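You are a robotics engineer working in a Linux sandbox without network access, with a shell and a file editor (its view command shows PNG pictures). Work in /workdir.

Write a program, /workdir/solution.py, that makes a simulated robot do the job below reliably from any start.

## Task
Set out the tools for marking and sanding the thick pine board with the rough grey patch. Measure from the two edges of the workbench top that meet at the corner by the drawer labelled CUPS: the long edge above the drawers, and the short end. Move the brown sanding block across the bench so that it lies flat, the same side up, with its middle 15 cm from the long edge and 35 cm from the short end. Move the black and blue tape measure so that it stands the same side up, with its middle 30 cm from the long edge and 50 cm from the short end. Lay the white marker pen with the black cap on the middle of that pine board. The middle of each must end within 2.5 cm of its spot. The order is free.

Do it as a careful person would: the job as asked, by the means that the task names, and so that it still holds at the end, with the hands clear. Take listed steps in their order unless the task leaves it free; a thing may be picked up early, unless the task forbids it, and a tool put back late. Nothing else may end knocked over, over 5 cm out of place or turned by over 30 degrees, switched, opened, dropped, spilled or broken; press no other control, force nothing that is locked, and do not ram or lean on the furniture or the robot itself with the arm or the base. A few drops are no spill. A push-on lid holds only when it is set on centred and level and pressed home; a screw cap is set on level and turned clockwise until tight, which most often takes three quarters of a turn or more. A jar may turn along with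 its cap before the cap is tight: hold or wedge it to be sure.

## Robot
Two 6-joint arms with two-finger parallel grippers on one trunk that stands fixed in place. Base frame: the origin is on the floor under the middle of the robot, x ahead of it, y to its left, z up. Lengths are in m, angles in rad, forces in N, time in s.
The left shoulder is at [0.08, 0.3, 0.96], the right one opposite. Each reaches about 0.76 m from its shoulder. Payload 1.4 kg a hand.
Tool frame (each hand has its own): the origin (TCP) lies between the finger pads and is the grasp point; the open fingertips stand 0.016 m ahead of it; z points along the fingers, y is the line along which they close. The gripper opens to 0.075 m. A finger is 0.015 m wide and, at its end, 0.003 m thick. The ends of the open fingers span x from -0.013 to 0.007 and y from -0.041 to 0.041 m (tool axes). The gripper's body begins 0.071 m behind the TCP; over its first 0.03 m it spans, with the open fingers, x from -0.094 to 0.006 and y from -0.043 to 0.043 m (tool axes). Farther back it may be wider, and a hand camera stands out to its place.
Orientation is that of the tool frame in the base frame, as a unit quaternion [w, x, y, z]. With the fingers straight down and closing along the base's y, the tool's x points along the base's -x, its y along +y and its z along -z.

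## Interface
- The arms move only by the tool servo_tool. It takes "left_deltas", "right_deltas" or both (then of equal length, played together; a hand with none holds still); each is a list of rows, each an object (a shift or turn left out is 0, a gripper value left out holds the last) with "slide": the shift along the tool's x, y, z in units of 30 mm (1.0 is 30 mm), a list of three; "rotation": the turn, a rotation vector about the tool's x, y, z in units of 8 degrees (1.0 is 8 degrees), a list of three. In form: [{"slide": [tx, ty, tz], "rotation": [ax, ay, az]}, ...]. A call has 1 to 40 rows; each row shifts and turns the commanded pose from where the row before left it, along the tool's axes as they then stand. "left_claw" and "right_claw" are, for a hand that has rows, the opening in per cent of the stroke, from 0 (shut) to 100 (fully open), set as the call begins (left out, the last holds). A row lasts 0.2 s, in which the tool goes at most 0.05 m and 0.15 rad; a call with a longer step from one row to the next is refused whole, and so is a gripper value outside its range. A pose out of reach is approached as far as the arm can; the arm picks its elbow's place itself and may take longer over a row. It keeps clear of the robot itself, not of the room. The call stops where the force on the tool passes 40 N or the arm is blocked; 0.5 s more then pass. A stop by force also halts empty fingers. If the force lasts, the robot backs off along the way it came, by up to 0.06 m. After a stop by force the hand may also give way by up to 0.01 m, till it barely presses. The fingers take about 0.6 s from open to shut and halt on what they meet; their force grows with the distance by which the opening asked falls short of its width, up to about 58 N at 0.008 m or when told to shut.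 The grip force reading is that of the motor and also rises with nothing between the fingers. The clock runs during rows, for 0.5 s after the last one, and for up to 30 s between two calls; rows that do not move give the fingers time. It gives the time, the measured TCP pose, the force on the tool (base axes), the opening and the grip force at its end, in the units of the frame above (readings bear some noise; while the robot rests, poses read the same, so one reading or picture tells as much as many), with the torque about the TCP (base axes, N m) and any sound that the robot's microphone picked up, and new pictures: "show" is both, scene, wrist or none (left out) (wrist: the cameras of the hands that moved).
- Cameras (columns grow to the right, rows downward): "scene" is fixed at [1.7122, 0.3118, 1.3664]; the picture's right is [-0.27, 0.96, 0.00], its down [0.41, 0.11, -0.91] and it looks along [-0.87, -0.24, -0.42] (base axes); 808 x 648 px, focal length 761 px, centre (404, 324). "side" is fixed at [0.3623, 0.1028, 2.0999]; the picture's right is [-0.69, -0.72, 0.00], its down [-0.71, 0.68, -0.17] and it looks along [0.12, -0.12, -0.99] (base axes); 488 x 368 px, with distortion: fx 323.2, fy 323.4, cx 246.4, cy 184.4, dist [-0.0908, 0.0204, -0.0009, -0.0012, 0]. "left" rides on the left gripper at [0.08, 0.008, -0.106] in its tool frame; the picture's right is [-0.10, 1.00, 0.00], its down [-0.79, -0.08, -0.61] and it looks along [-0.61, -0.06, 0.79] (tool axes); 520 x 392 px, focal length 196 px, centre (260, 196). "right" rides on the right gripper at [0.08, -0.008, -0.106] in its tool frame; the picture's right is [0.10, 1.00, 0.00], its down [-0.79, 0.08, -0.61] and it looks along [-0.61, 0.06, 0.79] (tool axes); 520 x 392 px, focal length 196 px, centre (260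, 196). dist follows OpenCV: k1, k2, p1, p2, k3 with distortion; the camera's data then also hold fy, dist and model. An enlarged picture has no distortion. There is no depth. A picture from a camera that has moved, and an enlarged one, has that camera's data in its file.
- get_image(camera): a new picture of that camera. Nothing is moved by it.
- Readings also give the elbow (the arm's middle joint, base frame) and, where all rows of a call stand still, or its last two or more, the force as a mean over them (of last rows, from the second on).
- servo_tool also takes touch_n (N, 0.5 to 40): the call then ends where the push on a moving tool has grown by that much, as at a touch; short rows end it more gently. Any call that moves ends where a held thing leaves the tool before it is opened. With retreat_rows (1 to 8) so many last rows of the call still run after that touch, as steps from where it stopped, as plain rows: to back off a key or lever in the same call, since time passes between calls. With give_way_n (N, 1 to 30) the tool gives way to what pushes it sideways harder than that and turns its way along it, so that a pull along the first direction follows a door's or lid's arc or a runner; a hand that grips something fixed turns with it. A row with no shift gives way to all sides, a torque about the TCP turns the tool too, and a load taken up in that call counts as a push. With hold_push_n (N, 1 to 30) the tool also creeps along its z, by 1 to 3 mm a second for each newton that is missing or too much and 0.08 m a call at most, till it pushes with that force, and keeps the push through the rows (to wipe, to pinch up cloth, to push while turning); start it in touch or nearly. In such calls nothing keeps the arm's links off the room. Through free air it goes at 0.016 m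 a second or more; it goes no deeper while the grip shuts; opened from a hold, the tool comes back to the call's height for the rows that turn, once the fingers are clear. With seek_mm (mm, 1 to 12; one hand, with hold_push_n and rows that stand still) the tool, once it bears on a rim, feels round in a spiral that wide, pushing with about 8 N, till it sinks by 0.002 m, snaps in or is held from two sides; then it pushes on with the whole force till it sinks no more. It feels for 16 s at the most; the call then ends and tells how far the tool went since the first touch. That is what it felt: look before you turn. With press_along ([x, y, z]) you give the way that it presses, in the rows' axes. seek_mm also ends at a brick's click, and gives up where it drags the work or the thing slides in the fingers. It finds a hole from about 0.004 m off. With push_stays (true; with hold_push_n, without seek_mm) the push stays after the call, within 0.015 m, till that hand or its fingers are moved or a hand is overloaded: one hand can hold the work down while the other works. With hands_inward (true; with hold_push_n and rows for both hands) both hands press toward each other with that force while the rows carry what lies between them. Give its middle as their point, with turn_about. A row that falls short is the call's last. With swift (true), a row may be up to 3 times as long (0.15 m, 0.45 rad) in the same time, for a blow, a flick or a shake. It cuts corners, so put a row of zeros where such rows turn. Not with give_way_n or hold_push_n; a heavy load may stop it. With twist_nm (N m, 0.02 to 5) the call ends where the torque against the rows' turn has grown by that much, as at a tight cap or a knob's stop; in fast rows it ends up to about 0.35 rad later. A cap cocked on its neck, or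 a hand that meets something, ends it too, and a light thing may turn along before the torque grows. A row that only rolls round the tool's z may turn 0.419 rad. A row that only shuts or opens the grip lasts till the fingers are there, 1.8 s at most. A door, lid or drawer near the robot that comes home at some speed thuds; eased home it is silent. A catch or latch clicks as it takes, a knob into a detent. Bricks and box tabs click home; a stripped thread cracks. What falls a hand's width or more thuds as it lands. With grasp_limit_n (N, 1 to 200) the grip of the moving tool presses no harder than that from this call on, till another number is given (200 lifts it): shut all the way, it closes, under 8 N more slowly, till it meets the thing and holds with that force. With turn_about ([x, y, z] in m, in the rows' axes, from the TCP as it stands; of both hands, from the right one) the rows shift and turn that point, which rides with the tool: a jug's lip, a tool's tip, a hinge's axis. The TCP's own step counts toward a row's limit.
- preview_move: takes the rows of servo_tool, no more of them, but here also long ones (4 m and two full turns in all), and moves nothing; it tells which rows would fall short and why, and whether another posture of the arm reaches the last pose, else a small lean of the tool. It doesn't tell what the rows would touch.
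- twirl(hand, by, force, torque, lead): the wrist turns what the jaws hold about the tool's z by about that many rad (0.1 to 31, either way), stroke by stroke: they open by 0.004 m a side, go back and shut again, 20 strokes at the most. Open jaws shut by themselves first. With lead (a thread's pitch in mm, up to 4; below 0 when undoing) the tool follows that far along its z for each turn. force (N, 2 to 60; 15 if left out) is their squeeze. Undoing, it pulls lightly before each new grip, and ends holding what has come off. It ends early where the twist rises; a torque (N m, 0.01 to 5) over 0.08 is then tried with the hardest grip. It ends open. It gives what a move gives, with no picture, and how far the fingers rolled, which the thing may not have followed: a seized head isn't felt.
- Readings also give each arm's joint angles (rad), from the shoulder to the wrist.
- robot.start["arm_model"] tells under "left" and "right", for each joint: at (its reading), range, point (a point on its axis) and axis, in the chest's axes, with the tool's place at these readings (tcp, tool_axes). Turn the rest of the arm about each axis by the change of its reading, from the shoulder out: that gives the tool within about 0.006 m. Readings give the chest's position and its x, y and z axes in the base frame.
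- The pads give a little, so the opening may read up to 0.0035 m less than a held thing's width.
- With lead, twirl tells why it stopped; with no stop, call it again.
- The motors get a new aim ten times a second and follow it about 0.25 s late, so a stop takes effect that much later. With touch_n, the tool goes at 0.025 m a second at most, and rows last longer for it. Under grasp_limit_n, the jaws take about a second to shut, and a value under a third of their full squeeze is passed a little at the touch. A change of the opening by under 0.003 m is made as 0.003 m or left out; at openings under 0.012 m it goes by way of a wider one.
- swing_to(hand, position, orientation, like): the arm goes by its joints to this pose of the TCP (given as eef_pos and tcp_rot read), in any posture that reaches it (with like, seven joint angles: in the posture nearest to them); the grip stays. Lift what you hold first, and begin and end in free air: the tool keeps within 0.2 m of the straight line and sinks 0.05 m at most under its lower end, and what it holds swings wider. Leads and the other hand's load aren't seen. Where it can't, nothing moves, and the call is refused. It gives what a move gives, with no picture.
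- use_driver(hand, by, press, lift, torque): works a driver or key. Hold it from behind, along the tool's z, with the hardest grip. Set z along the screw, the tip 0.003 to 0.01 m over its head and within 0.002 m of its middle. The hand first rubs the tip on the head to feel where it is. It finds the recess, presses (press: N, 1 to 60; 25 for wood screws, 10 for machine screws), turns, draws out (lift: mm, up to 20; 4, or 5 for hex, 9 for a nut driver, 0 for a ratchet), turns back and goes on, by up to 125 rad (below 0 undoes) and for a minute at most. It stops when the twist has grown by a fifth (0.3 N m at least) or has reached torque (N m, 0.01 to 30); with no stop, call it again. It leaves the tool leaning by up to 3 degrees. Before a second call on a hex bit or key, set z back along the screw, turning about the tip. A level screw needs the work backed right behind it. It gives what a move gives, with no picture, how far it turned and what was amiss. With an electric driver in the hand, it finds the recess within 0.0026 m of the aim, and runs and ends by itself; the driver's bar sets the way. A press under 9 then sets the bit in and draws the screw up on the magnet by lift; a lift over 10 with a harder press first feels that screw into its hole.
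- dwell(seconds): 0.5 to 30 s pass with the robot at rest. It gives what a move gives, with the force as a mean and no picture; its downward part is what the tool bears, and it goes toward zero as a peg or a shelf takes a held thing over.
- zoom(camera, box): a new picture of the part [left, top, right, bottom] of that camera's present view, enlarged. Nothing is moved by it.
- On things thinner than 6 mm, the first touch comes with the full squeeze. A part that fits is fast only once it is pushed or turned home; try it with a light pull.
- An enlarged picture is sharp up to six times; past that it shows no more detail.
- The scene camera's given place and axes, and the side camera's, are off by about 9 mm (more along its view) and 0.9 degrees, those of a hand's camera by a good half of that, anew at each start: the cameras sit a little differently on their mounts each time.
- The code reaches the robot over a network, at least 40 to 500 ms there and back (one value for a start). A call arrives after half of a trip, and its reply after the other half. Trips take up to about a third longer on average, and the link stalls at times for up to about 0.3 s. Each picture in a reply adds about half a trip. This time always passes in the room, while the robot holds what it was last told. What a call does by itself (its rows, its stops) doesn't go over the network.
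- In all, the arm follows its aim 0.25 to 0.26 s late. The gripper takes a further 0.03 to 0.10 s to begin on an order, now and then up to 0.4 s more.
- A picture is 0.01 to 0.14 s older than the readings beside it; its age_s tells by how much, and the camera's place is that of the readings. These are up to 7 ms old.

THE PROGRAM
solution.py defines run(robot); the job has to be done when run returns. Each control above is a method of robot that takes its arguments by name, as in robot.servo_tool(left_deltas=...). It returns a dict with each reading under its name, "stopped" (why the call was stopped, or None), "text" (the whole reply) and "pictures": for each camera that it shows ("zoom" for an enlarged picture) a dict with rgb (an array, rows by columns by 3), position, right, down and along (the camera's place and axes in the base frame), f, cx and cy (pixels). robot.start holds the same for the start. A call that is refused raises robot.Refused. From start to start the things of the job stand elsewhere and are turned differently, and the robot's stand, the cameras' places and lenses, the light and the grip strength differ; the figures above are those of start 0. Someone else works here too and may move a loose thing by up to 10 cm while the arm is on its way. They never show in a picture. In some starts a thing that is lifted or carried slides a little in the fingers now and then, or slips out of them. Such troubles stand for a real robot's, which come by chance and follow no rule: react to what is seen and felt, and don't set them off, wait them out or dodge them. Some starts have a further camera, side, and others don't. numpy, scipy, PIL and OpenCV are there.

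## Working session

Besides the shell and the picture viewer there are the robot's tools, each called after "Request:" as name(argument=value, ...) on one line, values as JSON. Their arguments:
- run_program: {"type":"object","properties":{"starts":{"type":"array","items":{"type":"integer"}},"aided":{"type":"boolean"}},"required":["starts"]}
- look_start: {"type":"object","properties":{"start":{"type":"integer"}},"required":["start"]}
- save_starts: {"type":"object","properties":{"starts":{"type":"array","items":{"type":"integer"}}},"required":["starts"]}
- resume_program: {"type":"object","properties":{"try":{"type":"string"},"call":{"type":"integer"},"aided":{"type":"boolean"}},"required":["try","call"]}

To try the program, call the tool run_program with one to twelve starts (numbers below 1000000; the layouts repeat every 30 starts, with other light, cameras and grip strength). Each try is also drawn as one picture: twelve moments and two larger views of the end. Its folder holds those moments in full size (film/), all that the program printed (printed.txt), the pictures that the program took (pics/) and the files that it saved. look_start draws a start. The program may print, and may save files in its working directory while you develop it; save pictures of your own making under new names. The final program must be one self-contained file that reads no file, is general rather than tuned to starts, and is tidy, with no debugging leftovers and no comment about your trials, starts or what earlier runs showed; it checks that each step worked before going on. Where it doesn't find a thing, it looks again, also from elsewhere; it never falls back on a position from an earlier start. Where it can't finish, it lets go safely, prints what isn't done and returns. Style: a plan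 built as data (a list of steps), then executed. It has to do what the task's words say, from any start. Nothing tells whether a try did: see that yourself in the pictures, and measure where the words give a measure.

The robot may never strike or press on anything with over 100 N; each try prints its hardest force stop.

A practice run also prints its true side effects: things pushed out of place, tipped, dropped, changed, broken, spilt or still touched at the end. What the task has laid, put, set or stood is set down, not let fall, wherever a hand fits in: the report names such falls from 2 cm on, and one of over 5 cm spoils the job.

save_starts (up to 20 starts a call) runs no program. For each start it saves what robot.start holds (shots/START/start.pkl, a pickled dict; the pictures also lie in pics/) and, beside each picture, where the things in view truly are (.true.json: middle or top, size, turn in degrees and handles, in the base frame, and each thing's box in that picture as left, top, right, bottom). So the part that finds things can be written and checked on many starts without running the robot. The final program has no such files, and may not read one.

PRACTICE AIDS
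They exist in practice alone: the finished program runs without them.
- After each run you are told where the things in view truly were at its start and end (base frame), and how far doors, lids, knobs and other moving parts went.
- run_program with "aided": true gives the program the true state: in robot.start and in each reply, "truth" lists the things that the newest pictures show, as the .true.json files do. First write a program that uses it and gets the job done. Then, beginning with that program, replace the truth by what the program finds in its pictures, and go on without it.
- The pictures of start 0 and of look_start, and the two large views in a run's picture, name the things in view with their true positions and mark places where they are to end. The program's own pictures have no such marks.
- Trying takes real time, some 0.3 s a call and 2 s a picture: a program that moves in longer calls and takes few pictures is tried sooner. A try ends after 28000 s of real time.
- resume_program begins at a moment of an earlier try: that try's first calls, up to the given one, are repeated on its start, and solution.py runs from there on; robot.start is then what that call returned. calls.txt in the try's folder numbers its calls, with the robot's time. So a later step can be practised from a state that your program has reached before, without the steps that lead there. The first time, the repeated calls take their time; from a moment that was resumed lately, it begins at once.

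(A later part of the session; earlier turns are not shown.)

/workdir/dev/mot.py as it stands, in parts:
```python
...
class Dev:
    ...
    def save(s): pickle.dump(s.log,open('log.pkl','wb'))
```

Request:
run_program(starts=[321,322,323,324,325,326,327,329,358,340,346,335])

```text
start 321: the program ran to its end; ended at 234 s after 117 calls; force stops 0; side effects: none; picture: runs/017_start321/film.png
truly, at the start (base frame, m): marker pen middle [0.391, -0.146, 0.909], turned 0.0 degrees; pine board middle [0.509, -0.335, 0.909], turned -80.0 degrees; tape measure middle [0.487, 0.079, 0.933], turned -90.0 degrees; workbench top [0.9, -0.47, 0.9], turned -90.0 degrees; sanding block middle [0.579, 0.153, 0.915], turned 0.0 degrees; workbench end top [0.8, 0.35, 0.9], turned -90.0 degrees; kitchen scale tare button middle [0.394, 0.385, 0.919], slid to -0.0 (shut 0.0, open 0.002); kitchen scale middle [0.48, 0.44, 0.909], turned -90.0 degrees; cups drawer middle [0.514, 0.234, 0.746], slid to 0.0 (shut 0.0, open 0.33); tools drawer middle [0.514, -0.556, 0.746], slid to 0.0 (shut 0.0, open 0.33); dial middle [0.68, 0.49, 0.948], turned to 0.0 degrees (shut 0.0, open 355.0); kitchen timer middle [0.68, 0.49, 0.917], turned -75.0 degrees
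truly, at the end (base frame, m): marker pen middle [0.509, -0.336, 0.928], turned 0.0 degrees; pine board middle [0.509, -0.333, 0.909], turned -80.0 degrees; tape measure middle [0.613, 0.052, 0.933], turned -30.0 degrees; workbench top [0.9, -0.47, 0.9], turned -90.0 degrees; sanding block middle [0.465, 0.204, 0.915], turned 1.0 degrees; workbench end top [0.8, 0.35, 0.9], turned -90.0 degrees; kitchen scale tare button middle [0.394, 0.385, 0.919], slid to -0.0 (shut 0.0, open 0.002); kitchen scale middle [0.48, 0.44, 0.909], turned -90.0 degrees; dial middle [0.68, 0.49, 0.948], turned to 0.0 degrees (shut 0.0, open 355.0); tools drawer middle [0.514, -0.556, 0.746], slid to 0.0 (shut 0.0, open 0.33); kitchen timer middle [0.68, 0.49, 0.917], turned -75.0 degrees
truly, parts that move: kitchen scale tare button slides from 0 (shut) to 2 (open) mm: -0 at the start, -0 to -0 on the way, -0 at the end; cups drawer slides from 0 (shut) to 330 (open) mm: 0 at the start, 0 to 0 on the way, 0 at the end; tools drawer slides from 0 (shut) to 330 (open) mm: 0 at the start, 0 to 0 on the way, 0 at the end; dial turns from 0 (shut) to 355 (open) degrees: 0 at the start, 0 to 0 on the way, 0 at the end; tape drawer slides from 0 (shut) to 330 (open) mm: 0 at the start, 0 to 0 on the way, 0 at the end

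start 322: the program ran to its end; ended at 384 s after 191 calls; force stops 0; side effects: none; picture: runs/017_start322/film.png
truly, at the start (base frame, m): marker pen middle [0.414, -0.118, 0.909], turned 0.0 degrees; pine board middle [0.634, -0.156, 0.909], turned -125.0 degrees; tape measure middle [0.609, 0.152, 0.933], turned -90.0 degrees; workbench top [0.95, -0.42, 0.9], turned -90.0 degrees; sanding block middle [0.522, 0.354, 0.915], turned 0.0 degrees; workbench end top [0.85, 0.4, 0.9], turned -90.0 degrees; kitchen scale tare button middle [0.444, 0.435, 0.919], slid to -0.0 (shut 0.0, open 0.002); cups drawer middle [0.564, 0.284, 0.746], slid to 0.0 (shut 0.0, open 0.33); kitchen scale middle [0.53, 0.49, 0.909], turned -90.0 degrees; tape drawer middle [0.564, -0.111, 0.746], slid to 0.0 (shut 0.0, open 0.33); tools drawer middle [0.564, -0.506, 0.746], slid to 0.0 (shut 0.0, open 0.33)
truly, at the end (base frame, m): marker pen middle [0.634, -0.156, 0.927], turned 0.0 degrees; pine board middle [0.634, -0.156, 0.909], turned -125.0 degrees; tape measure middle [0.665, 0.104, 0.933], turned -15.0 degrees; workbench top [0.95, -0.42, 0.9], turned -90.0 degrees; sanding block middle [0.514, 0.256, 0.915], turned 0.0 degrees; workbench end top [0.85, 0.4, 0.9], turned -90.0 degrees; kitchen scale tare button middle [0.444, 0.435, 0.919], slid to -0.0 (shut 0.0, open 0.002); kitchen scale middle [0.53, 0.49, 0.909], turned -90.0 degrees; tools drawer middle [0.564, -0.506, 0.746], slid to 0.0 (shut 0.0, open 0.33)
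truly, parts that move: kitchen scale tare button slides from 0 (shut) to 2 (open) mm: -0 at the start, -0 to -0 on the way, -0 at the end; cups drawer slides from 0 (shut) to 330 (open) mm: 0 at the start, 0 to 0 on the way, 0 at the end; tape drawer slides from 0 (shut) to 330 (open) mm: 0 at the start, 0 to 0 on the way, 0 at the end; tools drawer slides from 0 (shut) to 330 (open) mm: 0 at the start, 0 to 0 on the way, 0 at the end; dial turns from 0 (shut) to 355 (open) degrees: 0 at the start, 0 to 0 on the way, 0 at the end
Looking again: the marker pen is no longer where it was.

start 323: the program ran to its end; ended at 325 s after 135 calls; force stops 0; side effects: none; picture: runs/017_start323/film.png
truly, at the start (base frame, m): marker pen middle [0.38, -0.099, 0.909], turned 0.0 degrees; pine board middle [0.617, -0.195, 0.909], turned 0.0 degrees; tape measure middle [0.442, 0.022, 0.933], turned -90.0 degrees; workbench top [0.9, -0.42, 0.9], turned -90.0 degrees; sanding block middle [0.641, 0.29, 0.915], turned 0.0 degrees; workbench end top [0.8, 0.4, 0.9], turned -90.0 degrees; kitchen scale tare button middle [0.394, 0.435, 0.919], slid to -0.0 (shut 0.0, open 0.002); kitchen scale middle [0.48, 0.49, 0.909], turned -90.0 degrees; cups drawer middle [0.514, 0.284, 0.746], slid to 0.0 (shut 0.0, open 0.33); tools drawer middle [0.514, -0.506, 0.746], slid to 0.0 (shut 0.0, open 0.33)
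truly, at the end (base frame, m): marker pen middle [0.622, -0.197, 0.928], turned 0.0 degrees; pine board middle [0.617, -0.195, 0.909], turned 0.0 degrees; tape measure middle [0.614, 0.104, 0.933], turned -61.0 degrees; workbench top [0.9, -0.42, 0.9], turned -90.0 degrees; sanding block middle [0.464, 0.257, 0.915], turned 0.0 degrees; workbench end top [0.8, 0.4, 0.9], turned -90.0 degrees; kitchen scale tare button middle [0.394, 0.435, 0.919], slid to -0.0 (shut 0.0, open 0.002); kitchen scale middle [0.48, 0.49, 0.909], turned -90.0 degrees; tools drawer middle [0.514, -0.506, 0.746], slid to 0.0 (shut 0.0, open 0.33); dial middle [0.68, 0.54, 0.948], turned to 0.0 degrees (shut 0.0, open 355.0); kitchen timer middle [0.68, 0.54, 0.917], turned -75.0 degrees
truly, parts that move: kitchen scale tare button slides from 0 (shut) to 2 (open) mm: -0 at the start, -0 to -0 on the way, -0 at the end; cups drawer slides from 0 (shut) to 330 (open) mm: 0 at the start, 0 to 0 on the way, 0 at the end; tools drawer slides from 0 (shut) to 330 (open) mm: 0 at the start, 0 to 0 on the way, 0 at the end; tape drawer slides from 0 (shut) to 330 (open) mm: 0 at the start, 0 to 0 on the way, 0 at the end; dial turns from 0 (shut) to 355 (open) degrees: 0 at the start, 0 to 0 on the way, 0 at the end
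Looking again: the sanding block is no longer where it was.

start 324: the program ran to its end; ended at 225 s after 113 calls; force stops 0; side effects: none; picture: runs/017_start324/film.png
truly, at the start (base frame, m): marker pen middle [0.366, -0.152, 0.909], turned 0.0 degrees; pine board middle [0.64, -0.111, 0.909], turned -17.0 degrees; tape measure middle [0.524, 0.059, 0.933], turned -90.0 degrees; workbench top [0.9, -0.47, 0.9], turned -90.0 degrees; sanding block middle [0.66, 0.253, 0.915], turned 0.0 degrees; workbench end top [0.8, 0.35, 0.9], turned -90.0 degrees; kitchen scale tare button middle [0.394, 0.385, 0.919], slid to -0.0 (shut 0.0, open 0.002); kitchen scale middle [0.48, 0.44, 0.909], turned -90.0 degrees; cups drawer middle [0.514, 0.234, 0.746], slid to 0.0 (shut 0.0, open 0.33); tools drawer middle [0.514, -0.556, 0.746], slid to 0.0 (shut 0.0, open 0.33); dial middle [0.68, 0.49, 0.948], turned to 0.0 degrees (shut 0.0, open 355.0); kitchen timer middle [0.68, 0.49, 0.917], turned -75.0 degrees
truly, at the end (base frame, m): marker pen middle [0.643, -0.11, 0.928], turned 0.0 degrees; pine board middle [0.64, -0.111, 0.909], turned -17.0 degrees; tape measure middle [0.619, 0.053, 0.933], turned -59.0 degrees; workbench top [0.9, -0.47, 0.9], turned -90.0 degrees; sanding block middle [0.464, 0.205, 0.915], turned 0.0 degrees; workbench end top [0.8, 0.35, 0.9], turned -90.0 degrees; kitchen scale tare button middle [0.394, 0.385, 0.919], slid to -0.0 (shut 0.0, open 0.002); kitchen scale middle [0.48, 0.44, 0.909], turned -90.0 degrees; tools drawer middle [0.514, -0.556, 0.746], slid to 0.0 (shut 0.0, open 0.33); dial middle [0.68, 0.49, 0.948], turned to 0.0 degrees (shut 0.0, open 355.0); kitchen timer middle [0.68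, 0.49, 0.917], turned -75.0 degrees
truly, parts that move: kitchen scale tare button slides from 0 (shut) to 2 (open) mm: -0 at the start, -0 to -0 on the way, -0 at the end; cups drawer slides from 0 (shut) to 330 (open) mm: 0 at the start, 0 to 0 on the way, 0 at the end; tools drawer slides from 0 (shut) to 330 (open) mm: 0 at the start, 0 to 0 on the way, 0 at the end; dial turns from 0 (shut) to 355 (open) degrees: 0 at the start, 0 to 0 on the way, 0 at the end; tape drawer slides from 0 (shut) to 330 (open) mm: 0 at the start, 0 to 0 on the way, 0 at the end

start 325: the program ran to its end; ended at 304 s after 136 calls; force stops 0; side effects: none; picture: runs/017_start325/film.png
truly, at the start (base frame, m): marker pen middle [0.417, 0.015, 0.909], turned 0.0 degrees; pine board middle [0.429, -0.142, 0.909], turned -136.0 degrees; tape measure middle [0.442, 0.195, 0.933], turned -90.0 degrees; workbench top [0.9, -0.42, 0.9], turned -90.0 degrees; sanding block middle [0.557, 0.214, 0.915], turned 0.0 degrees; workbench end top [0.8, 0.4, 0.9], turned -90.0 degrees; kitchen scale tare button middle [0.394, 0.435, 0.919], slid to -0.0 (shut 0.0, open 0.002); kitchen scale middle [0.48, 0.49, 0.909], turned -90.0 degrees; cups drawer middle [0.514, 0.284, 0.746], slid to 0.0 (shut 0.0, open 0.33); tools drawer middle [0.514, -0.506, 0.746], slid to 0.0 (shut 0.0, open 0.33)
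truly, at the end (base frame, m): marker pen middle [0.432, -0.143, 0.928], turned 0.0 degrees; pine board middle [0.429, -0.143, 0.909], turned -136.0 degrees; tape measure middle [0.616, 0.104, 0.933], turned -46.0 degrees; workbench top [0.9, -0.42, 0.9], turned -90.0 degrees; sanding block middle [0.46, 0.256, 0.915], turned 0.0 degrees; workbench end top [0.8, 0.4, 0.9], turned -90.0 degrees; kitchen scale tare button middle [0.394, 0.435, 0.919], slid to -0.0 (shut 0.0, open 0.002); kitchen scale middle [0.48, 0.49, 0.909], turned -90.0 degrees; tools drawer middle [0.514, -0.506, 0.746], slid to 0.0 (shut 0.0, open 0.33); dial middle [0.68, 0.54, 0.948], turned to 0.0 degrees (shut 0.0, open 355.0); kitchen timer middle [0.68, 0.54, 0.917], turned -75.0 degrees
truly, parts that move: kitchen scale tare button slides from 0 (shut) to 2 (open) mm: -0 at the start, -0 to -0 on the way, -0 at the end; cups drawer slides from 0 (shut) to 330 (open) mm: 0 at the start, 0 to 0 on the way, 0 at the end; tools drawer slides from 0 (shut) to 330 (open) mm: 0 at the start, 0 to 0 on the way, 0 at the end; tape drawer slides from 0 (shut) to 330 (open) mm: 0 at the start, 0 to 0 on the way, 0 at the end; dial turns from 0 (shut) to 355 (open) degrees: 0 at the start, 0 to 0 on the way, 0 at the end
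Looking again: the sanding block is no longer where it was.

start 326: the program ran to its end; ended at 254 s after 112 calls; force stops 0; side effects: none; picture: runs/017_start326/film.png
truly, at the start (base frame, m): marker pen middle [0.405, -0.234, 0.909], turned 0.0 degrees; pine board middle [0.593, -0.249, 0.909], turned -65.0 degrees; tape measure middle [0.496, 0.053, 0.933], turned -90.0 degrees; workbench top [0.9, -0.47, 0.9], turned -90.0 degrees; sanding block middle [0.54, 0.167, 0.915], turned 0.0 degrees; workbench end top [0.8, 0.35, 0.9], turned -90.0 degrees; kitchen scale tare button middle [0.394, 0.385, 0.919], slid to -0.0 (shut 0.0, open 0.002); kitchen scale middle [0.48, 0.44, 0.909], turned -90.0 degrees; cups drawer middle [0.514, 0.234, 0.746], slid to 0.0 (shut 0.0, open 0.33); tools drawer middle [0.514, -0.556, 0.746], slid to 0.0 (shut 0.0, open 0.33); dial middle [0.68, 0.49, 0.948], turned to 0.0 degrees (shut 0.0, open 355.0); kitchen timer middle [0.68, 0.49, 0.917], turned -75.0 degrees
truly, at the end (base frame, m): marker pen middle [0.594, -0.249, 0.928], turned 0.0 degrees; pine board middle [0.593, -0.249, 0.909], turned -65.0 degrees; tape measure middle [0.616, 0.054, 0.933], turned -29.0 degrees; workbench top [0.9, -0.47, 0.9], turned -90.0 degrees; sanding block middle [0.465, 0.206, 0.915], turned 0.0 degrees; workbench end top [0.8, 0.35, 0.9], turned -90.0 degrees; kitchen scale tare button middle [0.394, 0.385, 0.919], slid to -0.0 (shut 0.0, open 0.002); kitchen scale middle [0.48, 0.44, 0.909], turned -90.0 degrees; dial middle [0.68, 0.49, 0.948], turned to 0.0 degrees (shut 0.0, open 355.0); tools drawer middle [0.514, -0.556, 0.746], slid to 0.0 (shut 0.0, open 0.33); kitchen timer middle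 [0.68, 0.49, 0.917], turned -75.0 degrees
truly, parts that move: kitchen scale tare button slides from 0 (shut) to 2 (open) mm: -0 at the start, -0 to -0 on the way, -0 at the end; cups drawer slides from 0 (shut) to 330 (open) mm: 0 at the start, 0 to 0 on the way, 0 at the end; tools drawer slides from 0 (shut) to 330 (open) mm: 0 at the start, 0 to 0 on the way, 0 at the end; dial turns from 0 (shut) to 355 (open) degrees: 0 at the start, 0 to 0 on the way, 0 at the end; tape drawer slides from 0 (shut) to 330 (open) mm: 0 at the start, 0 to 0 on the way, 0 at the end

start 327: the program ran to its end; ended at 323 s after 137 calls; force stops 0; side effects: none; picture: runs/017_start327/film.png
truly, at the start (base frame, m): marker pen middle [0.413, -0.165, 0.909], turned 0.0 degrees; pine board middle [0.621, -0.142, 0.909], turned 134.0 degrees; tape measure middle [0.467, 0.022, 0.933], turned -90.0 degrees; workbench top [0.9, -0.42, 0.9], turned -90.0 degrees; sanding block middle [0.567, 0.283, 0.915], turned 0.0 degrees; workbench end top [0.8, 0.4, 0.9], turned -90.0 degrees; kitchen scale tare button middle [0.394, 0.435, 0.919], slid to -0.0 (shut 0.0, open 0.002); kitchen scale middle [0.48, 0.49, 0.909], turned -90.0 degrees; cups drawer middle [0.514, 0.284, 0.746], slid to 0.0 (shut 0.0, open 0.33); tools drawer middle [0.514, -0.506, 0.746], slid to 0.0 (shut 0.0, open 0.33)
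truly, at the end (base frame, m): marker pen middle [0.623, -0.143, 0.928], turned 0.0 degrees; pine board middle [0.621, -0.144, 0.909], turned 134.0 degrees; tape measure middle [0.615, 0.102, 0.933], turned -46.0 degrees; workbench top [0.9, -0.42, 0.9], turned -90.0 degrees; sanding block middle [0.463, 0.257, 0.915], turned 1.0 degrees; workbench end top [0.8, 0.4, 0.9], turned -90.0 degrees; kitchen scale tare button middle [0.394, 0.435, 0.919], slid to -0.0 (shut 0.0, open 0.002); kitchen scale middle [0.48, 0.49, 0.909], turned -90.0 degrees; tools drawer middle [0.514, -0.506, 0.746], slid to 0.0 (shut 0.0, open 0.33); dial middle [0.68, 0.54, 0.948], turned to 0.0 degrees (shut 0.0, open 355.0); kitchen timer middle [0.68, 0.54, 0.917], turned -75.0 degrees; cups drawer middle [0.514, 0.284, 0.746], slid to 0.0 (shut 0.0, open 0.33)
truly, parts that move: kitchen scale tare button slides from 0 (shut) to 2 (open) mm: -0 at the start, -0 to -0 on the way, -0 at the end; cups drawer slides from 0 (shut) to 330 (open) mm: 0 at the start, 0 to 0 on the way, 0 at the end; tools drawer slides from 0 (shut) to 330 (open) mm: 0 at the start, 0 to 0 on the way, 0 at the end; tape drawer slides from 0 (shut) to 330 (open) mm: 0 at the start, 0 to 0 on the way, 0 at the end; dial turns from 0 (shut) to 355 (open) degrees: 0 at the start, 0 to 0 on the way, 0 at the end
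Looking again: the sanding block is no longer where it was.

start 329: the program ran to its end; ended at 267 s after 114 calls; force stops 0; side effects: none; picture: runs/017_start329/film.png
truly, at the start (base frame, m): marker pen middle [0.423, -0.218, 0.909], turned 0.0 degrees; pine board middle [0.658, -0.114, 0.909], turned -7.0 degrees; tape measure middle [0.441, 0.064, 0.933], turned -90.0 degrees; workbench top [0.9, -0.47, 0.9], turned -90.0 degrees; sanding block middle [0.61, 0.195, 0.915], turned 0.0 degrees; workbench end top [0.8, 0.35, 0.9], turned -90.0 degrees; kitchen scale middle [0.48, 0.44, 0.909], turned -90.0 degrees; cups drawer middle [0.514, 0.234, 0.746], slid to 0.0 (shut 0.0, open 0.33); tools drawer middle [0.514, -0.556, 0.746], slid to 0.0 (shut 0.0, open 0.33); dial middle [0.68, 0.49, 0.948], turned to 0.0 degrees (shut 0.0, open 355.0); kitchen timer middle [0.68, 0.49, 0.917], turned -75.0 degrees
truly, at the end (base frame, m): marker pen middle [0.66, -0.115, 0.928], turned 15.0 degrees; pine board middle [0.658, -0.114, 0.909], turned -7.0 degrees; tape measure middle [0.616, 0.055, 0.933], turned -44.0 degrees; workbench top [0.9, -0.47, 0.9], turned -90.0 degrees; sanding block middle [0.463, 0.206, 0.915], turned 1.0 degrees; workbench end top [0.8, 0.35, 0.9], turned -90.0 degrees; kitchen scale tare button middle [0.394, 0.385, 0.919], slid to -0.0 (shut 0.0, open 0.002); kitchen scale middle [0.48, 0.44, 0.909], turned -90.0 degrees; tools drawer middle [0.514, -0.556, 0.746], slid to 0.0 (shut 0.0, open 0.33); dial middle [0.68, 0.49, 0.948], turned to 0.0 degrees (shut 0.0, open 355.0); kitchen timer middle [0.68, 0.49, 0.917], turned -75.0 degrees
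truly, parts that move: cups drawer slides from 0 (shut) to 330 (open) mm: 0 at the start, 0 to 0 on the way, 0 at the end; tools drawer slides from 0 (shut) to 330 (open) mm: 0 at the start, 0 to 0 on the way, 0 at the end; dial turns from 0 (shut) to 355 (open) degrees: 0 at the start, 0 to 0 on the way, 0 at the end; kitchen scale tare button slides from 0 (shut) to 2 (open) mm: -0 at the start, -0 to -0 on the way, -0 at the end; tape drawer slides from 0 (shut) to 330 (open) mm: 0 at the start, 0 to 0 on the way, 0 at the end

start 358: the program ran to its end; ended at 290 s after 137 calls; force stops 0; side effects: none; picture: runs/017_start358/film.png
truly, at the start (base frame, m): marker pen middle [0.473, -0.173, 0.909], turned 0.0 degrees; pine board middle [0.736, -0.022, 0.909], turned 107.0 degrees; tape measure middle [0.558, 0.152, 0.933], turned -90.0 degrees; workbench top [1.0, -0.37, 0.9], turned -90.0 degrees; sanding block middle [0.833, 0.297, 0.915], turned 0.0 degrees; workbench end top [0.9, 0.45, 0.9], turned -90.0 degrees; kitchen scale tare button middle [0.494, 0.485, 0.919], slid to -0.0 (shut 0.0, open 0.002); cups drawer middle [0.614, 0.334, 0.746], slid to 0.0 (shut 0.0, open 0.33); kitchen scale middle [0.58, 0.54, 0.909], turned -90.0 degrees; tools drawer middle [0.614, -0.456, 0.746], slid to 0.0 (shut 0.0, open 0.33); tape drawer middle [0.614, -0.061, 0.746], slid to 0.0 (shut 0.0, open 0.33)
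truly, at the end (base frame, m): marker pen middle [0.731, -0.026, 0.928], turned 15.0 degrees; pine board middle [0.736, -0.022, 0.909], turned 107.0 degrees; tape measure middle [0.713, 0.155, 0.933], turned -31.0 degrees; workbench top [1.0, -0.37, 0.9], turned -90.0 degrees; sanding block middle [0.562, 0.306, 0.915], turned 2.0 degrees; workbench end top [0.9, 0.45, 0.9], turned -90.0 degrees; kitchen scale tare button middle [0.494, 0.485, 0.919], slid to -0.0 (shut 0.0, open 0.002); kitchen scale middle [0.58, 0.54, 0.909], turned -90.0 degrees
truly, parts that move: kitchen scale tare button slides from 0 (shut) to 2 (open) mm: -0 at the start, -0 to -0 on the way, -0 at the end; cups drawer slides from 0 (shut) to 330 (open) mm: 0 at the start, 0 to 0 on the way, 0 at the end; tools drawer slides from 0 (shut) to 330 (open) mm: 0 at the start, 0 to 0 on the way, 0 at the end; tape drawer slides from 0 (shut) to 330 (open) mm: 0 at the start, 0 to 0 on the way, 0 at the end; dial turns from 0 (shut) to 355 (open) degrees: 0 at the start, 0 to 0 on the way, 0 at the end

start 340: the program ran to its end; ended at 283 s after 123 calls; force stops 0; side effects: none; picture: runs/017_start340/film.png
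truly, at the start (base frame, m): marker pen middle [0.537, -0.202, 0.909], turned 0.0 degrees; pine board middle [0.712, -0.105, 0.909], turned -76.0 degrees; tape measure middle [0.553, 0.025, 0.933], turned -90.0 degrees; workbench top [0.95, -0.47, 0.9], turned -90.0 degrees; sanding block middle [0.618, 0.192, 0.915], turned 0.0 degrees; workbench end top [0.85, 0.35, 0.9], turned -90.0 degrees; kitchen scale tare button middle [0.444, 0.385, 0.919], slid to -0.0 (shut 0.0, open 0.002); kitchen scale middle [0.53, 0.44, 0.909], turned -90.0 degrees; cups drawer middle [0.564, 0.234, 0.746], slid to 0.0 (shut 0.0, open 0.33); tape drawer middle [0.564, -0.161, 0.746], slid to 0.0 (shut 0.0, open 0.33); tools drawer middle [0.564, -0.556, 0.746], slid to 0.0 (shut 0.0, open 0.33)
truly, at the end (base frame, m): marker pen middle [0.698, -0.108, 0.928], turned 15.0 degrees; pine board middle [0.712, -0.104, 0.909], turned -76.0 degrees; tape measure middle [0.669, 0.053, 0.933], turned -31.0 degrees; workbench top [0.95, -0.47, 0.9], turned -90.0 degrees; sanding block middle [0.509, 0.207, 0.915], turned 0.0 degrees; workbench end top [0.85, 0.35, 0.9], turned -90.0 degrees; kitchen scale tare button middle [0.444, 0.385, 0.919], slid to -0.0 (shut 0.0, open 0.002); kitchen scale middle [0.53, 0.44, 0.909], turned -90.0 degrees
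truly, parts that move: kitchen scale tare button slides from 0 (shut) to 2 (open) mm: -0 at the start, -0 to -0 on the way, -0 at the end; cups drawer slides from 0 (shut) to 330 (open) mm: 0 at the start, 0 to 0 on the way, 0 at the end; tape drawer slides from 0 (shut) to 330 (open) mm: 0 at the start, 0 to 0 on the way, 0 at the end; tools drawer slides from 0 (shut) to 330 (open) mm: 0 at the start, 0 to 0 on the way, 0 at the end; dial turns from 0 (shut) to 355 (open) degrees: 0 at the start, 0 to 0 on the way, 0 at the end

start 346: the program ran to its end; ended at 331 s after 148 calls; force stops 0; side effects: none; picture: runs/017_start346/film.png
truly, at the start (base frame, m): marker pen middle [0.378, -0.144, 0.909], turned 0.0 degrees; pine board middle [0.715, -0.248, 0.909], turned 107.0 degrees; tape measure middle [0.455, -0.058, 0.933], turned -90.0 degrees; workbench top [0.9, -0.57, 0.9], turned -90.0 degrees; sanding block middle [0.73, 0.104, 0.915], turned 0.0 degrees; workbench end top [0.8, 0.25, 0.9], turned -90.0 degrees; kitchen scale tare button middle [0.394, 0.285, 0.919], slid to -0.0 (shut 0.0, open 0.002); kitchen scale middle [0.48, 0.34, 0.909], turned -90.0 degrees; cups drawer middle [0.514, 0.134, 0.746], slid to 0.0 (shut 0.0, open 0.33); dial middle [0.68, 0.39, 0.948], turned to 0.0 degrees (shut 0.0, open 355.0); kitchen timer middle [0.68, 0.39, 0.917], turned -75.0 degrees; tools drawer middle [0.514, -0.656, 0.746], slid to 0.0 (shut 0.0, open 0.33); tape drawer middle [0.514, -0.261, 0.746], slid to 0.0 (shut 0.0, open 0.33)
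truly, at the end (base frame, m): marker pen middle [0.716, -0.246, 0.928], turned 0.0 degrees; pine board middle [0.715, -0.248, 0.909], turned 107.0 degrees; tape measure middle [0.618, -0.042, 0.933], turned -121.0 degrees; workbench top [0.9, -0.57, 0.9], turned -90.0 degrees; sanding block middle [0.464, 0.106, 0.915], turned 0.0 degrees; workbench end top [0.8, 0.25, 0.9], turned -90.0 degrees; kitchen scale tare button middle [0.394, 0.285, 0.919], slid to -0.0 (shut 0.0, open 0.002); kitchen scale middle [0.48, 0.34, 0.909], turned -90.0 degrees; dial middle [0.68, 0.39, 0.948], turned to 0.0 degrees (shut 0.0, open 355.0); kitchen timer middle [0.68, 0.39, 0.917], turned -75.0 degrees
truly, parts that move: kitchen scale tare button slides from 0 (shut) to 2 (open) mm: -0 at the start, -0 to -0 on the way, -0 at the end; cups drawer slides from 0 (shut) to 330 (open) mm: 0 at the start, 0 to 0 on the way, 0 at the end; dial turns from 0 (shut) to 355 (open) degrees: 0 at the start, 0 to 0 on the way, 0 at the end; tools drawer slides from 0 (shut) to 330 (open) mm: 0 at the start, 0 to 0 on the way, 0 at the end; tape drawer slides from 0 (shut) to 330 (open) mm: 0 at the start, 0 to 0 on the way, 0 at the end
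Looking again: the sanding block is no longer where it was.

start 335: the program ran to its end; ended at 425 s after 189 calls; force stops 0; side effects: rough board was pushed out of place; picture: runs/017_start335/film.png
truly, at the start (base frame, m): marker pen middle [0.414, -0.123, 0.909], turned 0.0 degrees; pine board middle [0.687, -0.147, 0.909], turned 63.0 degrees; tape measure middle [0.531, 0.146, 0.933], turned -90.0 degrees; workbench top [0.95, -0.42, 0.9], turned -90.0 degrees; sanding block middle [0.797, 0.33, 0.915], turned 0.0 degrees; workbench end top [0.85, 0.4, 0.9], turned -90.0 degrees; kitchen scale tare button middle [0.444, 0.435, 0.919], slid to -0.0 (shut 0.0, open 0.002); cups drawer middle [0.564, 0.284, 0.746], slid to 0.0 (shut 0.0, open 0.33); kitchen scale middle [0.53, 0.49, 0.909], turned -90.0 degrees; tape drawer middle [0.564, -0.111, 0.746], slid to 0.0 (shut 0.0, open 0.33); tools drawer middle [0.564, -0.506, 0.746], slid to 0.0 (shut 0.0, open 0.33)
truly, at the end (base frame, m): marker pen middle [0.432, -0.178, 0.909], turned -6.0 degrees; pine board middle [0.828, -0.15, 0.909], turned 77.0 degrees; tape measure middle [0.666, 0.107, 0.933], turned -45.0 degrees; workbench top [0.95, -0.42, 0.9], turned -90.0 degrees; sanding block middle [0.517, 0.257, 0.915], turned -1.0 degrees; workbench end top [0.85, 0.4, 0.9], turned -90.0 degrees; kitchen scale tare button middle [0.444, 0.435, 0.919], slid to -0.0 (shut 0.0, open 0.002); kitchen scale middle [0.53, 0.49, 0.909], turned -90.0 degrees; tools drawer middle [0.564, -0.506, 0.746], slid to 0.0 (shut 0.0, open 0.33)
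truly, parts that move: kitchen scale tare button slides from 0 (shut) to 2 (open) mm: -0 at the start, -0 to -0 on the way, -0 at the end; cups drawer slides from 0 (shut) to 330 (open) mm: 0 at the start, 0 to 0 on the way, 0 at the end; tape drawer slides from 0 (shut) to 330 (open) mm: 0 at the start, 0 to 0 on the way, 0 at the end; tools drawer slides from 0 (shut) to 330 (open) mm: 0 at the start, 0 to 0 on the way, 0 at the end; dial turns from 0 (shut) to 355 (open) degrees: 0 at the start, 0 to 0 on the way, 0 at the end
Looking again: the marker pen is no longer where it was.
Looking again: the pine board is no longer where it was.
Not done: the marker pen is not in its place.
```

View /workdir/runs/017_start335/film.png

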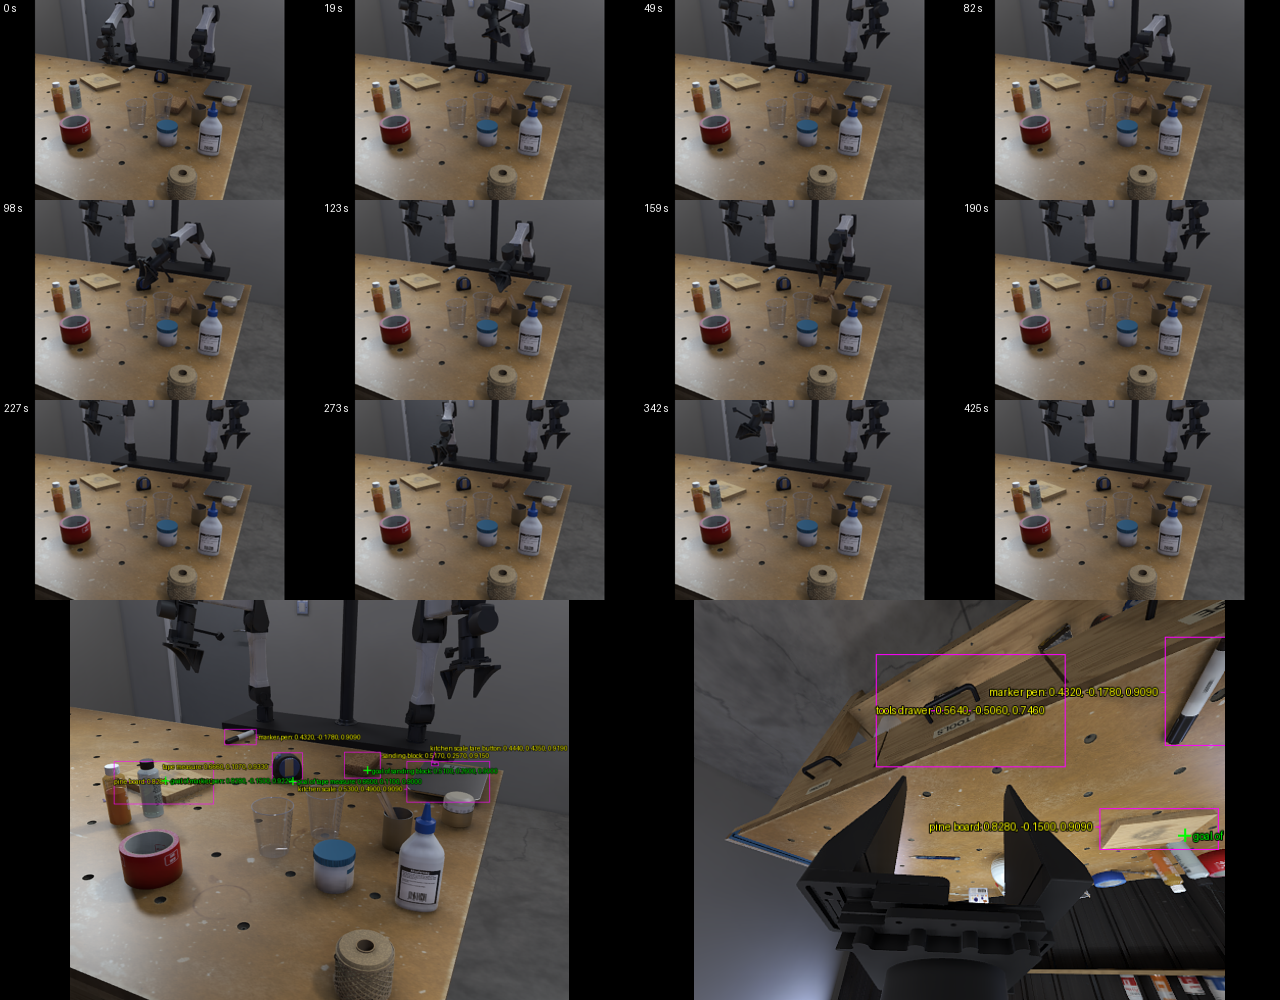

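```bash
cd /workdir/dev; cp ../solution.py final_017.py; cp -r src src_run017; cat src/*.py devtail.py > ../solution.py; ls ../runs/017_start335/pics | tr '\n' ' '; ls ../runs/017_start335/film; head -5 ../runs/017_start335/calls.txt | cut -c1-200
```

```text
000_left.json 000_left.png 000_right.json 000_right.png 000_scene.json 000_scene.png 000_side.json 000_side.png 006_left.json 006_left.png 009_left.json 009_left.png 012_left.json 012_left.png 014_left.json 014_left.png 018_right.json 018_right.png 021_right.json 021_right.png 024_right.json 024_right.png 026_right.json 026_right.png 031_left.json 031_left.png 036_left.json 036_left.png 059_left.json 059_left.png 062_left.json 062_left.png 065_left.json 065_left.png 069_left.json 069_left.png 085_left.json 085_left.png 088_left.json 088_left.png 090_left.json 090_left.png 095_left.json 095_left.png 116_left.json 116_left.png 120_right.json 120_right.png 122_right.json 122_right.png 129_left.json 129_left.png 132_left.json 132_left.png 134_left.json 134_left.png 136_left.json 136_left.png 140_right.json 140_right.png 142_right.json 142_right.png 145_right.json 145_right.png 147_right.json 147_right.png 151_right.json 151_right.png 154_right.json 154_right.png 166_right.json 166_right.png 186_left.json 186_left.png 188_left.json 188_left.png 191_left.json 191_left.png 193_left.json 193_left.png 196_right.json 196_right.png 198_right.json 198_right.png 201_right.json 201_right.png 203_right.json 203_right.png 207_left.json 207_left.png 209_left.json 209_left.png 211_left.json 211_left.png 213_left.json 213_left.png 217_right.json 217_right.png 219_right.json 219_right.png 221_right.json 221_right.png 223_right.json 223_right.png 00_0s.png
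01_19s.png
02_49s.png
03_82s.png
04_98s.png
05_123s.png
06_159s.png
07_190s.png
08_227s.png
09_273s.png
10_342s.png
11_425s.png
1 2.0 s servo_tool
2 4.0 s servo_tool
3 6.1 s servo_tool
4 10.1 s servo_tool
5 10.2 s get_image
```

Request:
run_program(starts=[335])

```text
start 335: the program ran to its end; ended at 343 s after 163 calls; force stops 0; side effects: none; picture: runs/018_start335/film.png
truly, at the start (base frame, m): marker pen middle [0.414, -0.123, 0.909], turned 0.0 degrees; pine board middle [0.687, -0.147, 0.909], turned 63.0 degrees; tape measure middle [0.531, 0.146, 0.933], turned -90.0 degrees; workbench top [0.95, -0.42, 0.9], turned -90.0 degrees; sanding block middle [0.797, 0.33, 0.915], turned 0.0 degrees; workbench end top [0.85, 0.4, 0.9], turned -90.0 degrees; kitchen scale tare button middle [0.444, 0.435, 0.919], slid to -0.0 (shut 0.0, open 0.002); cups drawer middle [0.564, 0.284, 0.746], slid to 0.0 (shut 0.0, open 0.33); kitchen scale middle [0.53, 0.49, 0.909], turned -90.0 degrees; tape drawer middle [0.564, -0.111, 0.746], slid to 0.0 (shut 0.0, open 0.33); tools drawer middle [0.564, -0.506, 0.746], slid to 0.0 (shut 0.0, open 0.33)
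truly, at the end (base frame, m): marker pen middle [0.687, -0.145, 0.928], turned 15.0 degrees; pine board middle [0.687, -0.147, 0.909], turned 63.0 degrees; tape measure middle [0.665, 0.107, 0.933], turned -31.0 degrees; workbench top [0.95, -0.42, 0.9], turned -90.0 degrees; sanding block middle [0.51, 0.26, 0.915], turned 0.0 degrees; workbench end top [0.85, 0.4, 0.9], turned -90.0 degrees; kitchen scale tare button middle [0.444, 0.435, 0.919], slid to -0.0 (shut 0.0, open 0.002); kitchen scale middle [0.53, 0.49, 0.909], turned -90.0 degrees; tools drawer middle [0.564, -0.506, 0.746], slid to 0.0 (shut 0.0, open 0.33)
truly, parts that move: kitchen scale tare button slides from 0 (shut) to 2 (open) mm: -0 at the start, -0 to -0 on the way, -0 at the end; cups drawer slides from 0 (shut) to 330 (open) mm: 0 at the start, 0 to 0 on the way, 0 at the end; tape drawer slides from 0 (shut) to 330 (open) mm: 0 at the start, 0 to 0 on the way, 0 at the end; tools drawer slides from 0 (shut) to 330 (open) mm: 0 at the start, 0 to 0 on the way, 0 at the end; dial turns from 0 (shut) to 355 (open) degrees: 0 at the start, 0 to 0 on the way, 0 at the end
Looking again: the marker pen is no longer where it was.
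```

```bash
cd /workdir/runs/017_start335; sed -n 145,186p calls.txt | tr '\n' ';'; python - <<'E'
from PIL import Image
import json
ims=[Image.open(f'pics/{n}_right.png') for n in (151,154,166)]+[Image.open('film/09_273s.png').resize((520,417)),Image.open('film/10_342s.png').resize((520,417))]
W=Image.new('RGB',(1560,810))
for i,m in enumerate(ims): W.paste(m,((i%3)*520,(i//3)*392))
W.save('/workdir/dev/m335.png')
for n in (151,154,166): print(open(f'pics/{n}_right.json').read()[:600])
E
grep -v "^     #" ../018_start335/log.txt | grep -A40 "^approach ma" | cut -c1-150
```

```text
145 293.1 s servo_tool;146 294.0 s servo_tool;147 295.0 s servo_tool;148 296.8 s servo_tool;149 299.1 s servo_tool;150 301.5 s servo_tool;151 303.5 s servo_tool;152 304.9 s servo_tool;153 307.8 s servo_tool;154 311.6 s servo_tool;155 311.7 s get_image;156 314.1 s servo_tool;157 314.2 s get_image;158 320.6 s servo_tool;159 320.7 s get_image;160 322.7 s servo_tool;161 322.8 s get_image;162 329.0 s servo_tool;163 332.8 s servo_tool;164 332.9 s get_image;165 335.3 s servo_tool;166 335.4 s get_image;167 341.8 s servo_tool;168 341.9 s get_image;169 343.9 s servo_tool;170 344.0 s get_image;171 350.2 s servo_tool;172 383.8 s servo_tool;173 383.8 s get_image;174 386.2 s servo_tool;175 386.3 s get_image;176 393.3 s servo_tool;177 393.4 s get_image;178 396.2 s servo_tool;179 396.3 s get_image;180 402.4 s servo_tool;181 405.9 s servo_tool;182 406.0 s get_image;183 408.4 s servo_tool;184 408.5 s get_image;185 415.6 s servo_tool;186 415.6 s get_image;{"position": [0.2096, -0.1473, 0.989], "right": [0.1082, 0.9934, -0.0379], "down": [0.0531, 0.0323, 0.9981], "along": [0.9927, -0.11, -0.0494], "f": 196.0, "cx": 260.0, "cy": 196.0, "age_s": 0.05}
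{"position": [0.2422, -0.1533, 0.959], "right": [0.1025, 0.9942, -0.0328], "down": [0.0341, 0.0294, 0.9989], "along": [0.9941, -0.1036, -0.0309], "f": 196.0, "cx": 260.0, "cy": 196.0, "age_s": 0.023}
{"position": [0.5351, -0.1427, 0.967], "right": [0.0058, 0.9986, -0.0519], "down": [0.0604, 0.0515, 0.9969], "along": [0.9982, -0.0089, -0.06], "f": 196.0, "cx": 260.0, "cy": 196.0, "age_s": 0.029}
approach ma c0.8 L48 o24 z15 y-0>0 h35R #96
   check ma holes 3 fit -0.96 [-7. -0.  0.]
let_go
     grip 75.0 0N z 68.8
survey  #101 
   cand pi fit 0.71 [13, 12, 13, 13, 11, 5, 13, 15]
   cand ta fit 0.88 
   cand ta fit -0.13 
   cand ta fit -0.13 
   cand sa fit 0.70 
   cand ma fit 0.95 
   found True pi[ 326. -753.    0.   63.] ta[ 307. -501.    0.  149.] sa[ 150. -348.    0.    0.] ma[  64. -651.    0.   16.]
approach ma c0.8 L48 o12 z15 y16>15 h35R #120
   check ma holes 2 fit 0.98 [-4.   0.5  0. ]
   check ma holes 0 fit 0.95 [-5.5 -2.  -0.8]
take  #124
     grip 15.7 32N z 15.2
carry  #130
set_down  #136
   check pi holes 0 fit 0.67 [ 0.5 -3.  -0.3]
     grip 74.6 0N z 35.7
leave  #142
   check ma holes 5 fit 0.95 [-2.   0.5  0.4]
survey  #145 
   cand pi fit 0.58 [15, 13, 13, 13, 10, 5, 13, 15]
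   cand ta fit 0.88 
   cand ta fit -0.17 
   cand sa fit 0.72 
   cand ma fit 0.92 
   found True pi[ 327. -754.    0.   63.] ta[ 306. -500.    0.  150.] sa[ 151. -348.    0.    1.] ma[ 329. -754.   19.   17.]
cpu 34.024161588
```

View /workdir/dev/m335.png

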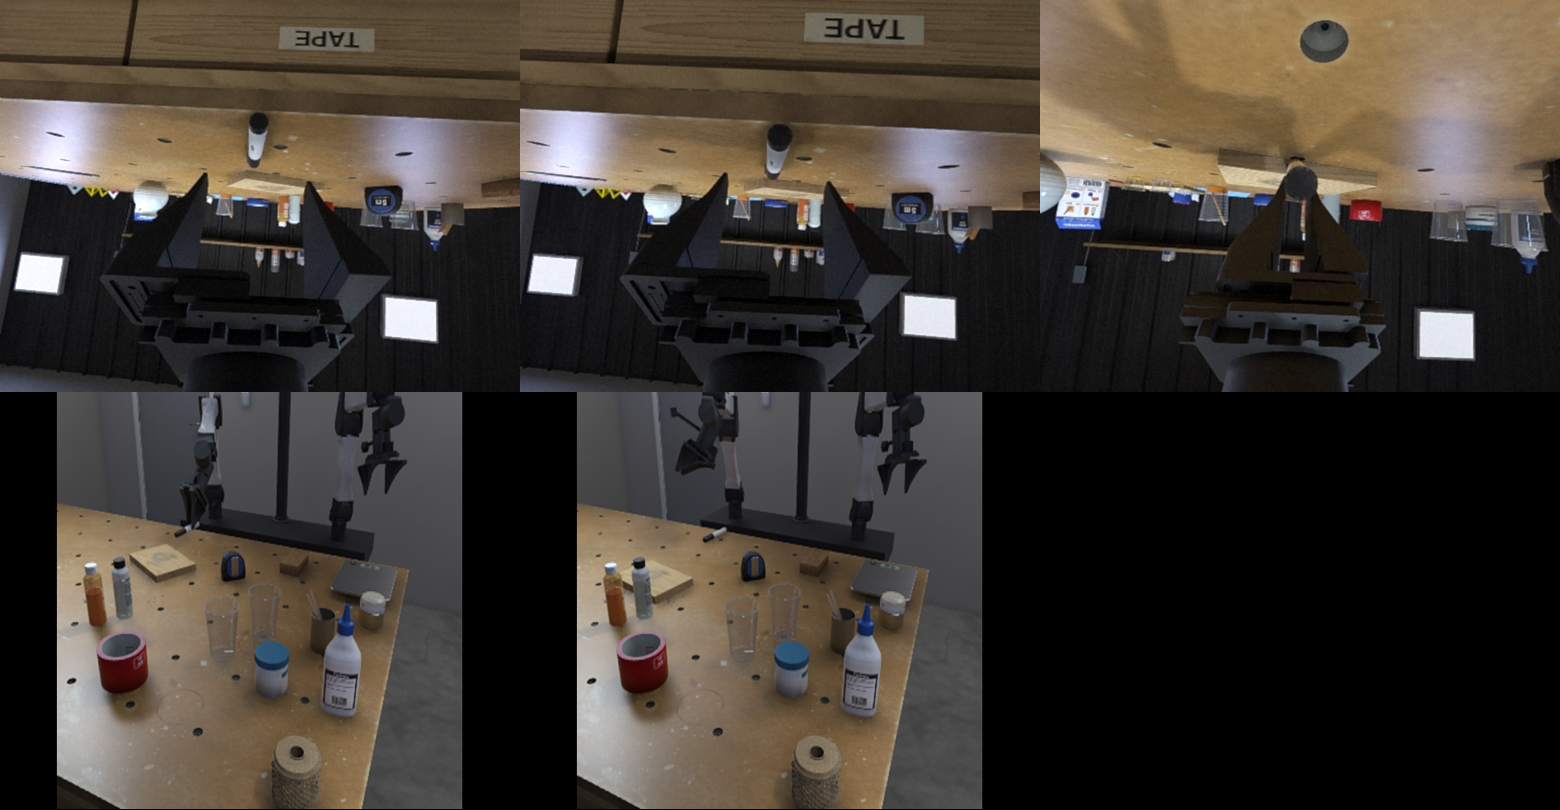

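```bash
cd /workdir/runs/017_start335; sed -n 120,146p calls.txt | tr '\n' ';'; cat > /workdir/solution.py <<'E'
import numpy as np
def run(robot):
    r=robot.start
    print('pos',r['right_eef_pos'],r['right_tcp_rot'],'open',r['right_opening'],r['right_grip_force'])
    for cam in ('right','side'):
        r=robot.get_image(camera=cam)
        for t in r.get('truth') or []:
            if t['name'] in('marker pen','pine board'): print(cam,t['name'],t['centre'],t['yaw'],t['tilt'])
E
```

```text
120 242.0 s get_image;121 248.3 s servo_tool;122 257.4 s servo_tool;123 257.4 s get_image;124 259.4 s servo_tool;125 260.4 s servo_tool;126 260.5 s get_image;127 262.2 s servo_tool;128 263.4 s servo_tool;129 264.4 s servo_tool;130 265.5 s servo_tool;131 269.5 s servo_tool;132 270.9 s servo_tool;133 272.9 s servo_tool;134 275.0 s servo_tool;135 277.2 s servo_tool;136 279.2 s servo_tool;137 279.2 s get_image;138 280.4 s servo_tool;139 282.6 s servo_tool;140 283.8 s servo_tool;141 285.8 s servo_tool;142 287.9 s servo_tool;143 289.9 s servo_tool;144 291.5 s servo_tool;145 293.1 s servo_tool;146 294.0 s servo_tool;
```

Request:
resume_program(try="017_start335", call=131, aided=true)

```text
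start 335: the program ran to its end; ended at 270 s after 2 calls; force stops 0; side effects: kept marker is still touched; picture: runs/019_start335/film.png
truly, at the start (base frame, m): marker pen middle [0.414, -0.123, 0.909], turned 0.0 degrees; pine board middle [0.687, -0.147, 0.909], turned 63.0 degrees; tape measure middle [0.531, 0.146, 0.933], turned -90.0 degrees; workbench top [0.95, -0.42, 0.9], turned -90.0 degrees; sanding block middle [0.797, 0.33, 0.915], turned 0.0 degrees; workbench end top [0.85, 0.4, 0.9], turned -90.0 degrees; kitchen scale tare button middle [0.444, 0.435, 0.919], slid to -0.0 (shut 0.0, open 0.002); cups drawer middle [0.564, 0.284, 0.746], slid to 0.0 (shut 0.0, open 0.33); kitchen scale middle [0.53, 0.49, 0.909], turned -90.0 degrees; tape drawer middle [0.564, -0.111, 0.746], slid to 0.0 (shut 0.0, open 0.33); tools drawer middle [0.564, -0.506, 0.746], slid to 0.0 (shut 0.0, open 0.33)
truly, at the end (base frame, m): marker pen middle [0.431, -0.175, 0.909], turned -7.0 degrees; pine board middle [0.687, -0.147, 0.909], turned 63.0 degrees; tape measure middle [0.666, 0.107, 0.933], turned -45.0 degrees; workbench top [0.95, -0.42, 0.9], turned -90.0 degrees; sanding block middle [0.517, 0.257, 0.915], turned -1.0 degrees; workbench end top [0.85, 0.4, 0.9], turned -90.0 degrees; kitchen scale tare button middle [0.444, 0.435, 0.919], slid to -0.0 (shut 0.0, open 0.002); tape drawer middle [0.564, -0.111, 0.746], slid to 0.0 (shut 0.0, open 0.33); kitchen scale middle [0.53, 0.49, 0.909], turned -90.0 degrees; tools drawer middle [0.564, -0.506, 0.746], slid to 0.0 (shut 0.0, open 0.33)
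truly, parts that move: kitchen scale tare button slides from 0 (shut) to 2 (open) mm: -0 at the start, -0 to -0 on the way, -0 at the end; cups drawer slides from 0 (shut) to 330 (open) mm: 0 at the start, 0 to 0 on the way, 0 at the end; tape drawer slides from 0 (shut) to 330 (open) mm: 0 at the start, 0 to 0 on the way, 0 at the end; tools drawer slides from 0 (shut) to 330 (open) mm: 0 at the start, 0 to 0 on the way, 0 at the end; dial turns from 0 (shut) to 355 (open) degrees: 0 at the start, 0 to 0 on the way, 0 at the end
pos [0.4084, -0.1698, 0.9229] [0.422, 0.09, 0.902, -0.025] open 0.0157 32.5
right marker pen [0.431, -0.175, 0.909] -7.0 19
right pine board [0.687, -0.147, 0.909] 63.0 0
side marker pen [0.431, -0.175, 0.909] -7.0 19
side pine board [0.687, -0.147, 0.909] 63.0 0
```

Request:
resume_program(try="017_start335", call=132, aided=true)

```text
start 335: the program ran to its end; ended at 271 s after 2 calls; force stops 0; side effects: kept marker is still touched; picture: runs/020_start335/film.png
truly, at the start (base frame, m): marker pen middle [0.414, -0.123, 0.909], turned 0.0 degrees; pine board middle [0.687, -0.147, 0.909], turned 63.0 degrees; tape measure middle [0.531, 0.146, 0.933], turned -90.0 degrees; workbench top [0.95, -0.42, 0.9], turned -90.0 degrees; sanding block middle [0.797, 0.33, 0.915], turned 0.0 degrees; workbench end top [0.85, 0.4, 0.9], turned -90.0 degrees; kitchen scale tare button middle [0.444, 0.435, 0.919], slid to -0.0 (shut 0.0, open 0.002); cups drawer middle [0.564, 0.284, 0.746], slid to 0.0 (shut 0.0, open 0.33); kitchen scale middle [0.53, 0.49, 0.909], turned -90.0 degrees; tape drawer middle [0.564, -0.111, 0.746], slid to 0.0 (shut 0.0, open 0.33); tools drawer middle [0.564, -0.506, 0.746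], slid to 0.0 (shut 0.0, open 0.33)
truly, at the end (base frame, m): marker pen middle [0.43, -0.178, 0.938], turned -6.0 degrees; pine board middle [0.687, -0.147, 0.909], turned 63.0 degrees; tape measure middle [0.666, 0.107, 0.933], turned -45.0 degrees; workbench top [0.95, -0.42, 0.9], turned -90.0 degrees; sanding block middle [0.517, 0.257, 0.915], turned -1.0 degrees; workbench end top [0.85, 0.4, 0.9], turned -90.0 degrees; kitchen scale tare button middle [0.444, 0.435, 0.919], slid to -0.0 (shut 0.0, open 0.002); tape drawer middle [0.564, -0.111, 0.746], slid to 0.0 (shut 0.0, open 0.33); kitchen scale middle [0.53, 0.49, 0.909], turned -90.0 degrees; tools drawer middle [0.564, -0.506, 0.746], slid to 0.0 (shut 0.0, open 0.33)
truly, parts that move: kitchen scale tare button slides from 0 (shut) to 2 (open) mm: -0 at the start, -0 to -0 on the way, -0 at the end; cups drawer slides from 0 (shut) to 330 (open) mm: 0 at the start, 0 to 0 on the way, 0 at the end; tape drawer slides from 0 (shut) to 330 (open) mm: 0 at the start, 0 to 0 on the way, 0 at the end; tools drawer slides from 0 (shut) to 330 (open) mm: 0 at the start, 0 to 0 on the way, 0 at the end
pos [0.4083, -0.1734, 0.9523] [0.415, 0.086, 0.905, -0.029] open 0.0156 32.9
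right marker pen [0.43, -0.178, 0.938] -6.0 19
right pine board [0.687, -0.147, 0.909] 63.0 0
side marker pen [0.43, -0.178, 0.938] -6.0 19
side pine board [0.687, -0.147, 0.909] 63.0 0
```

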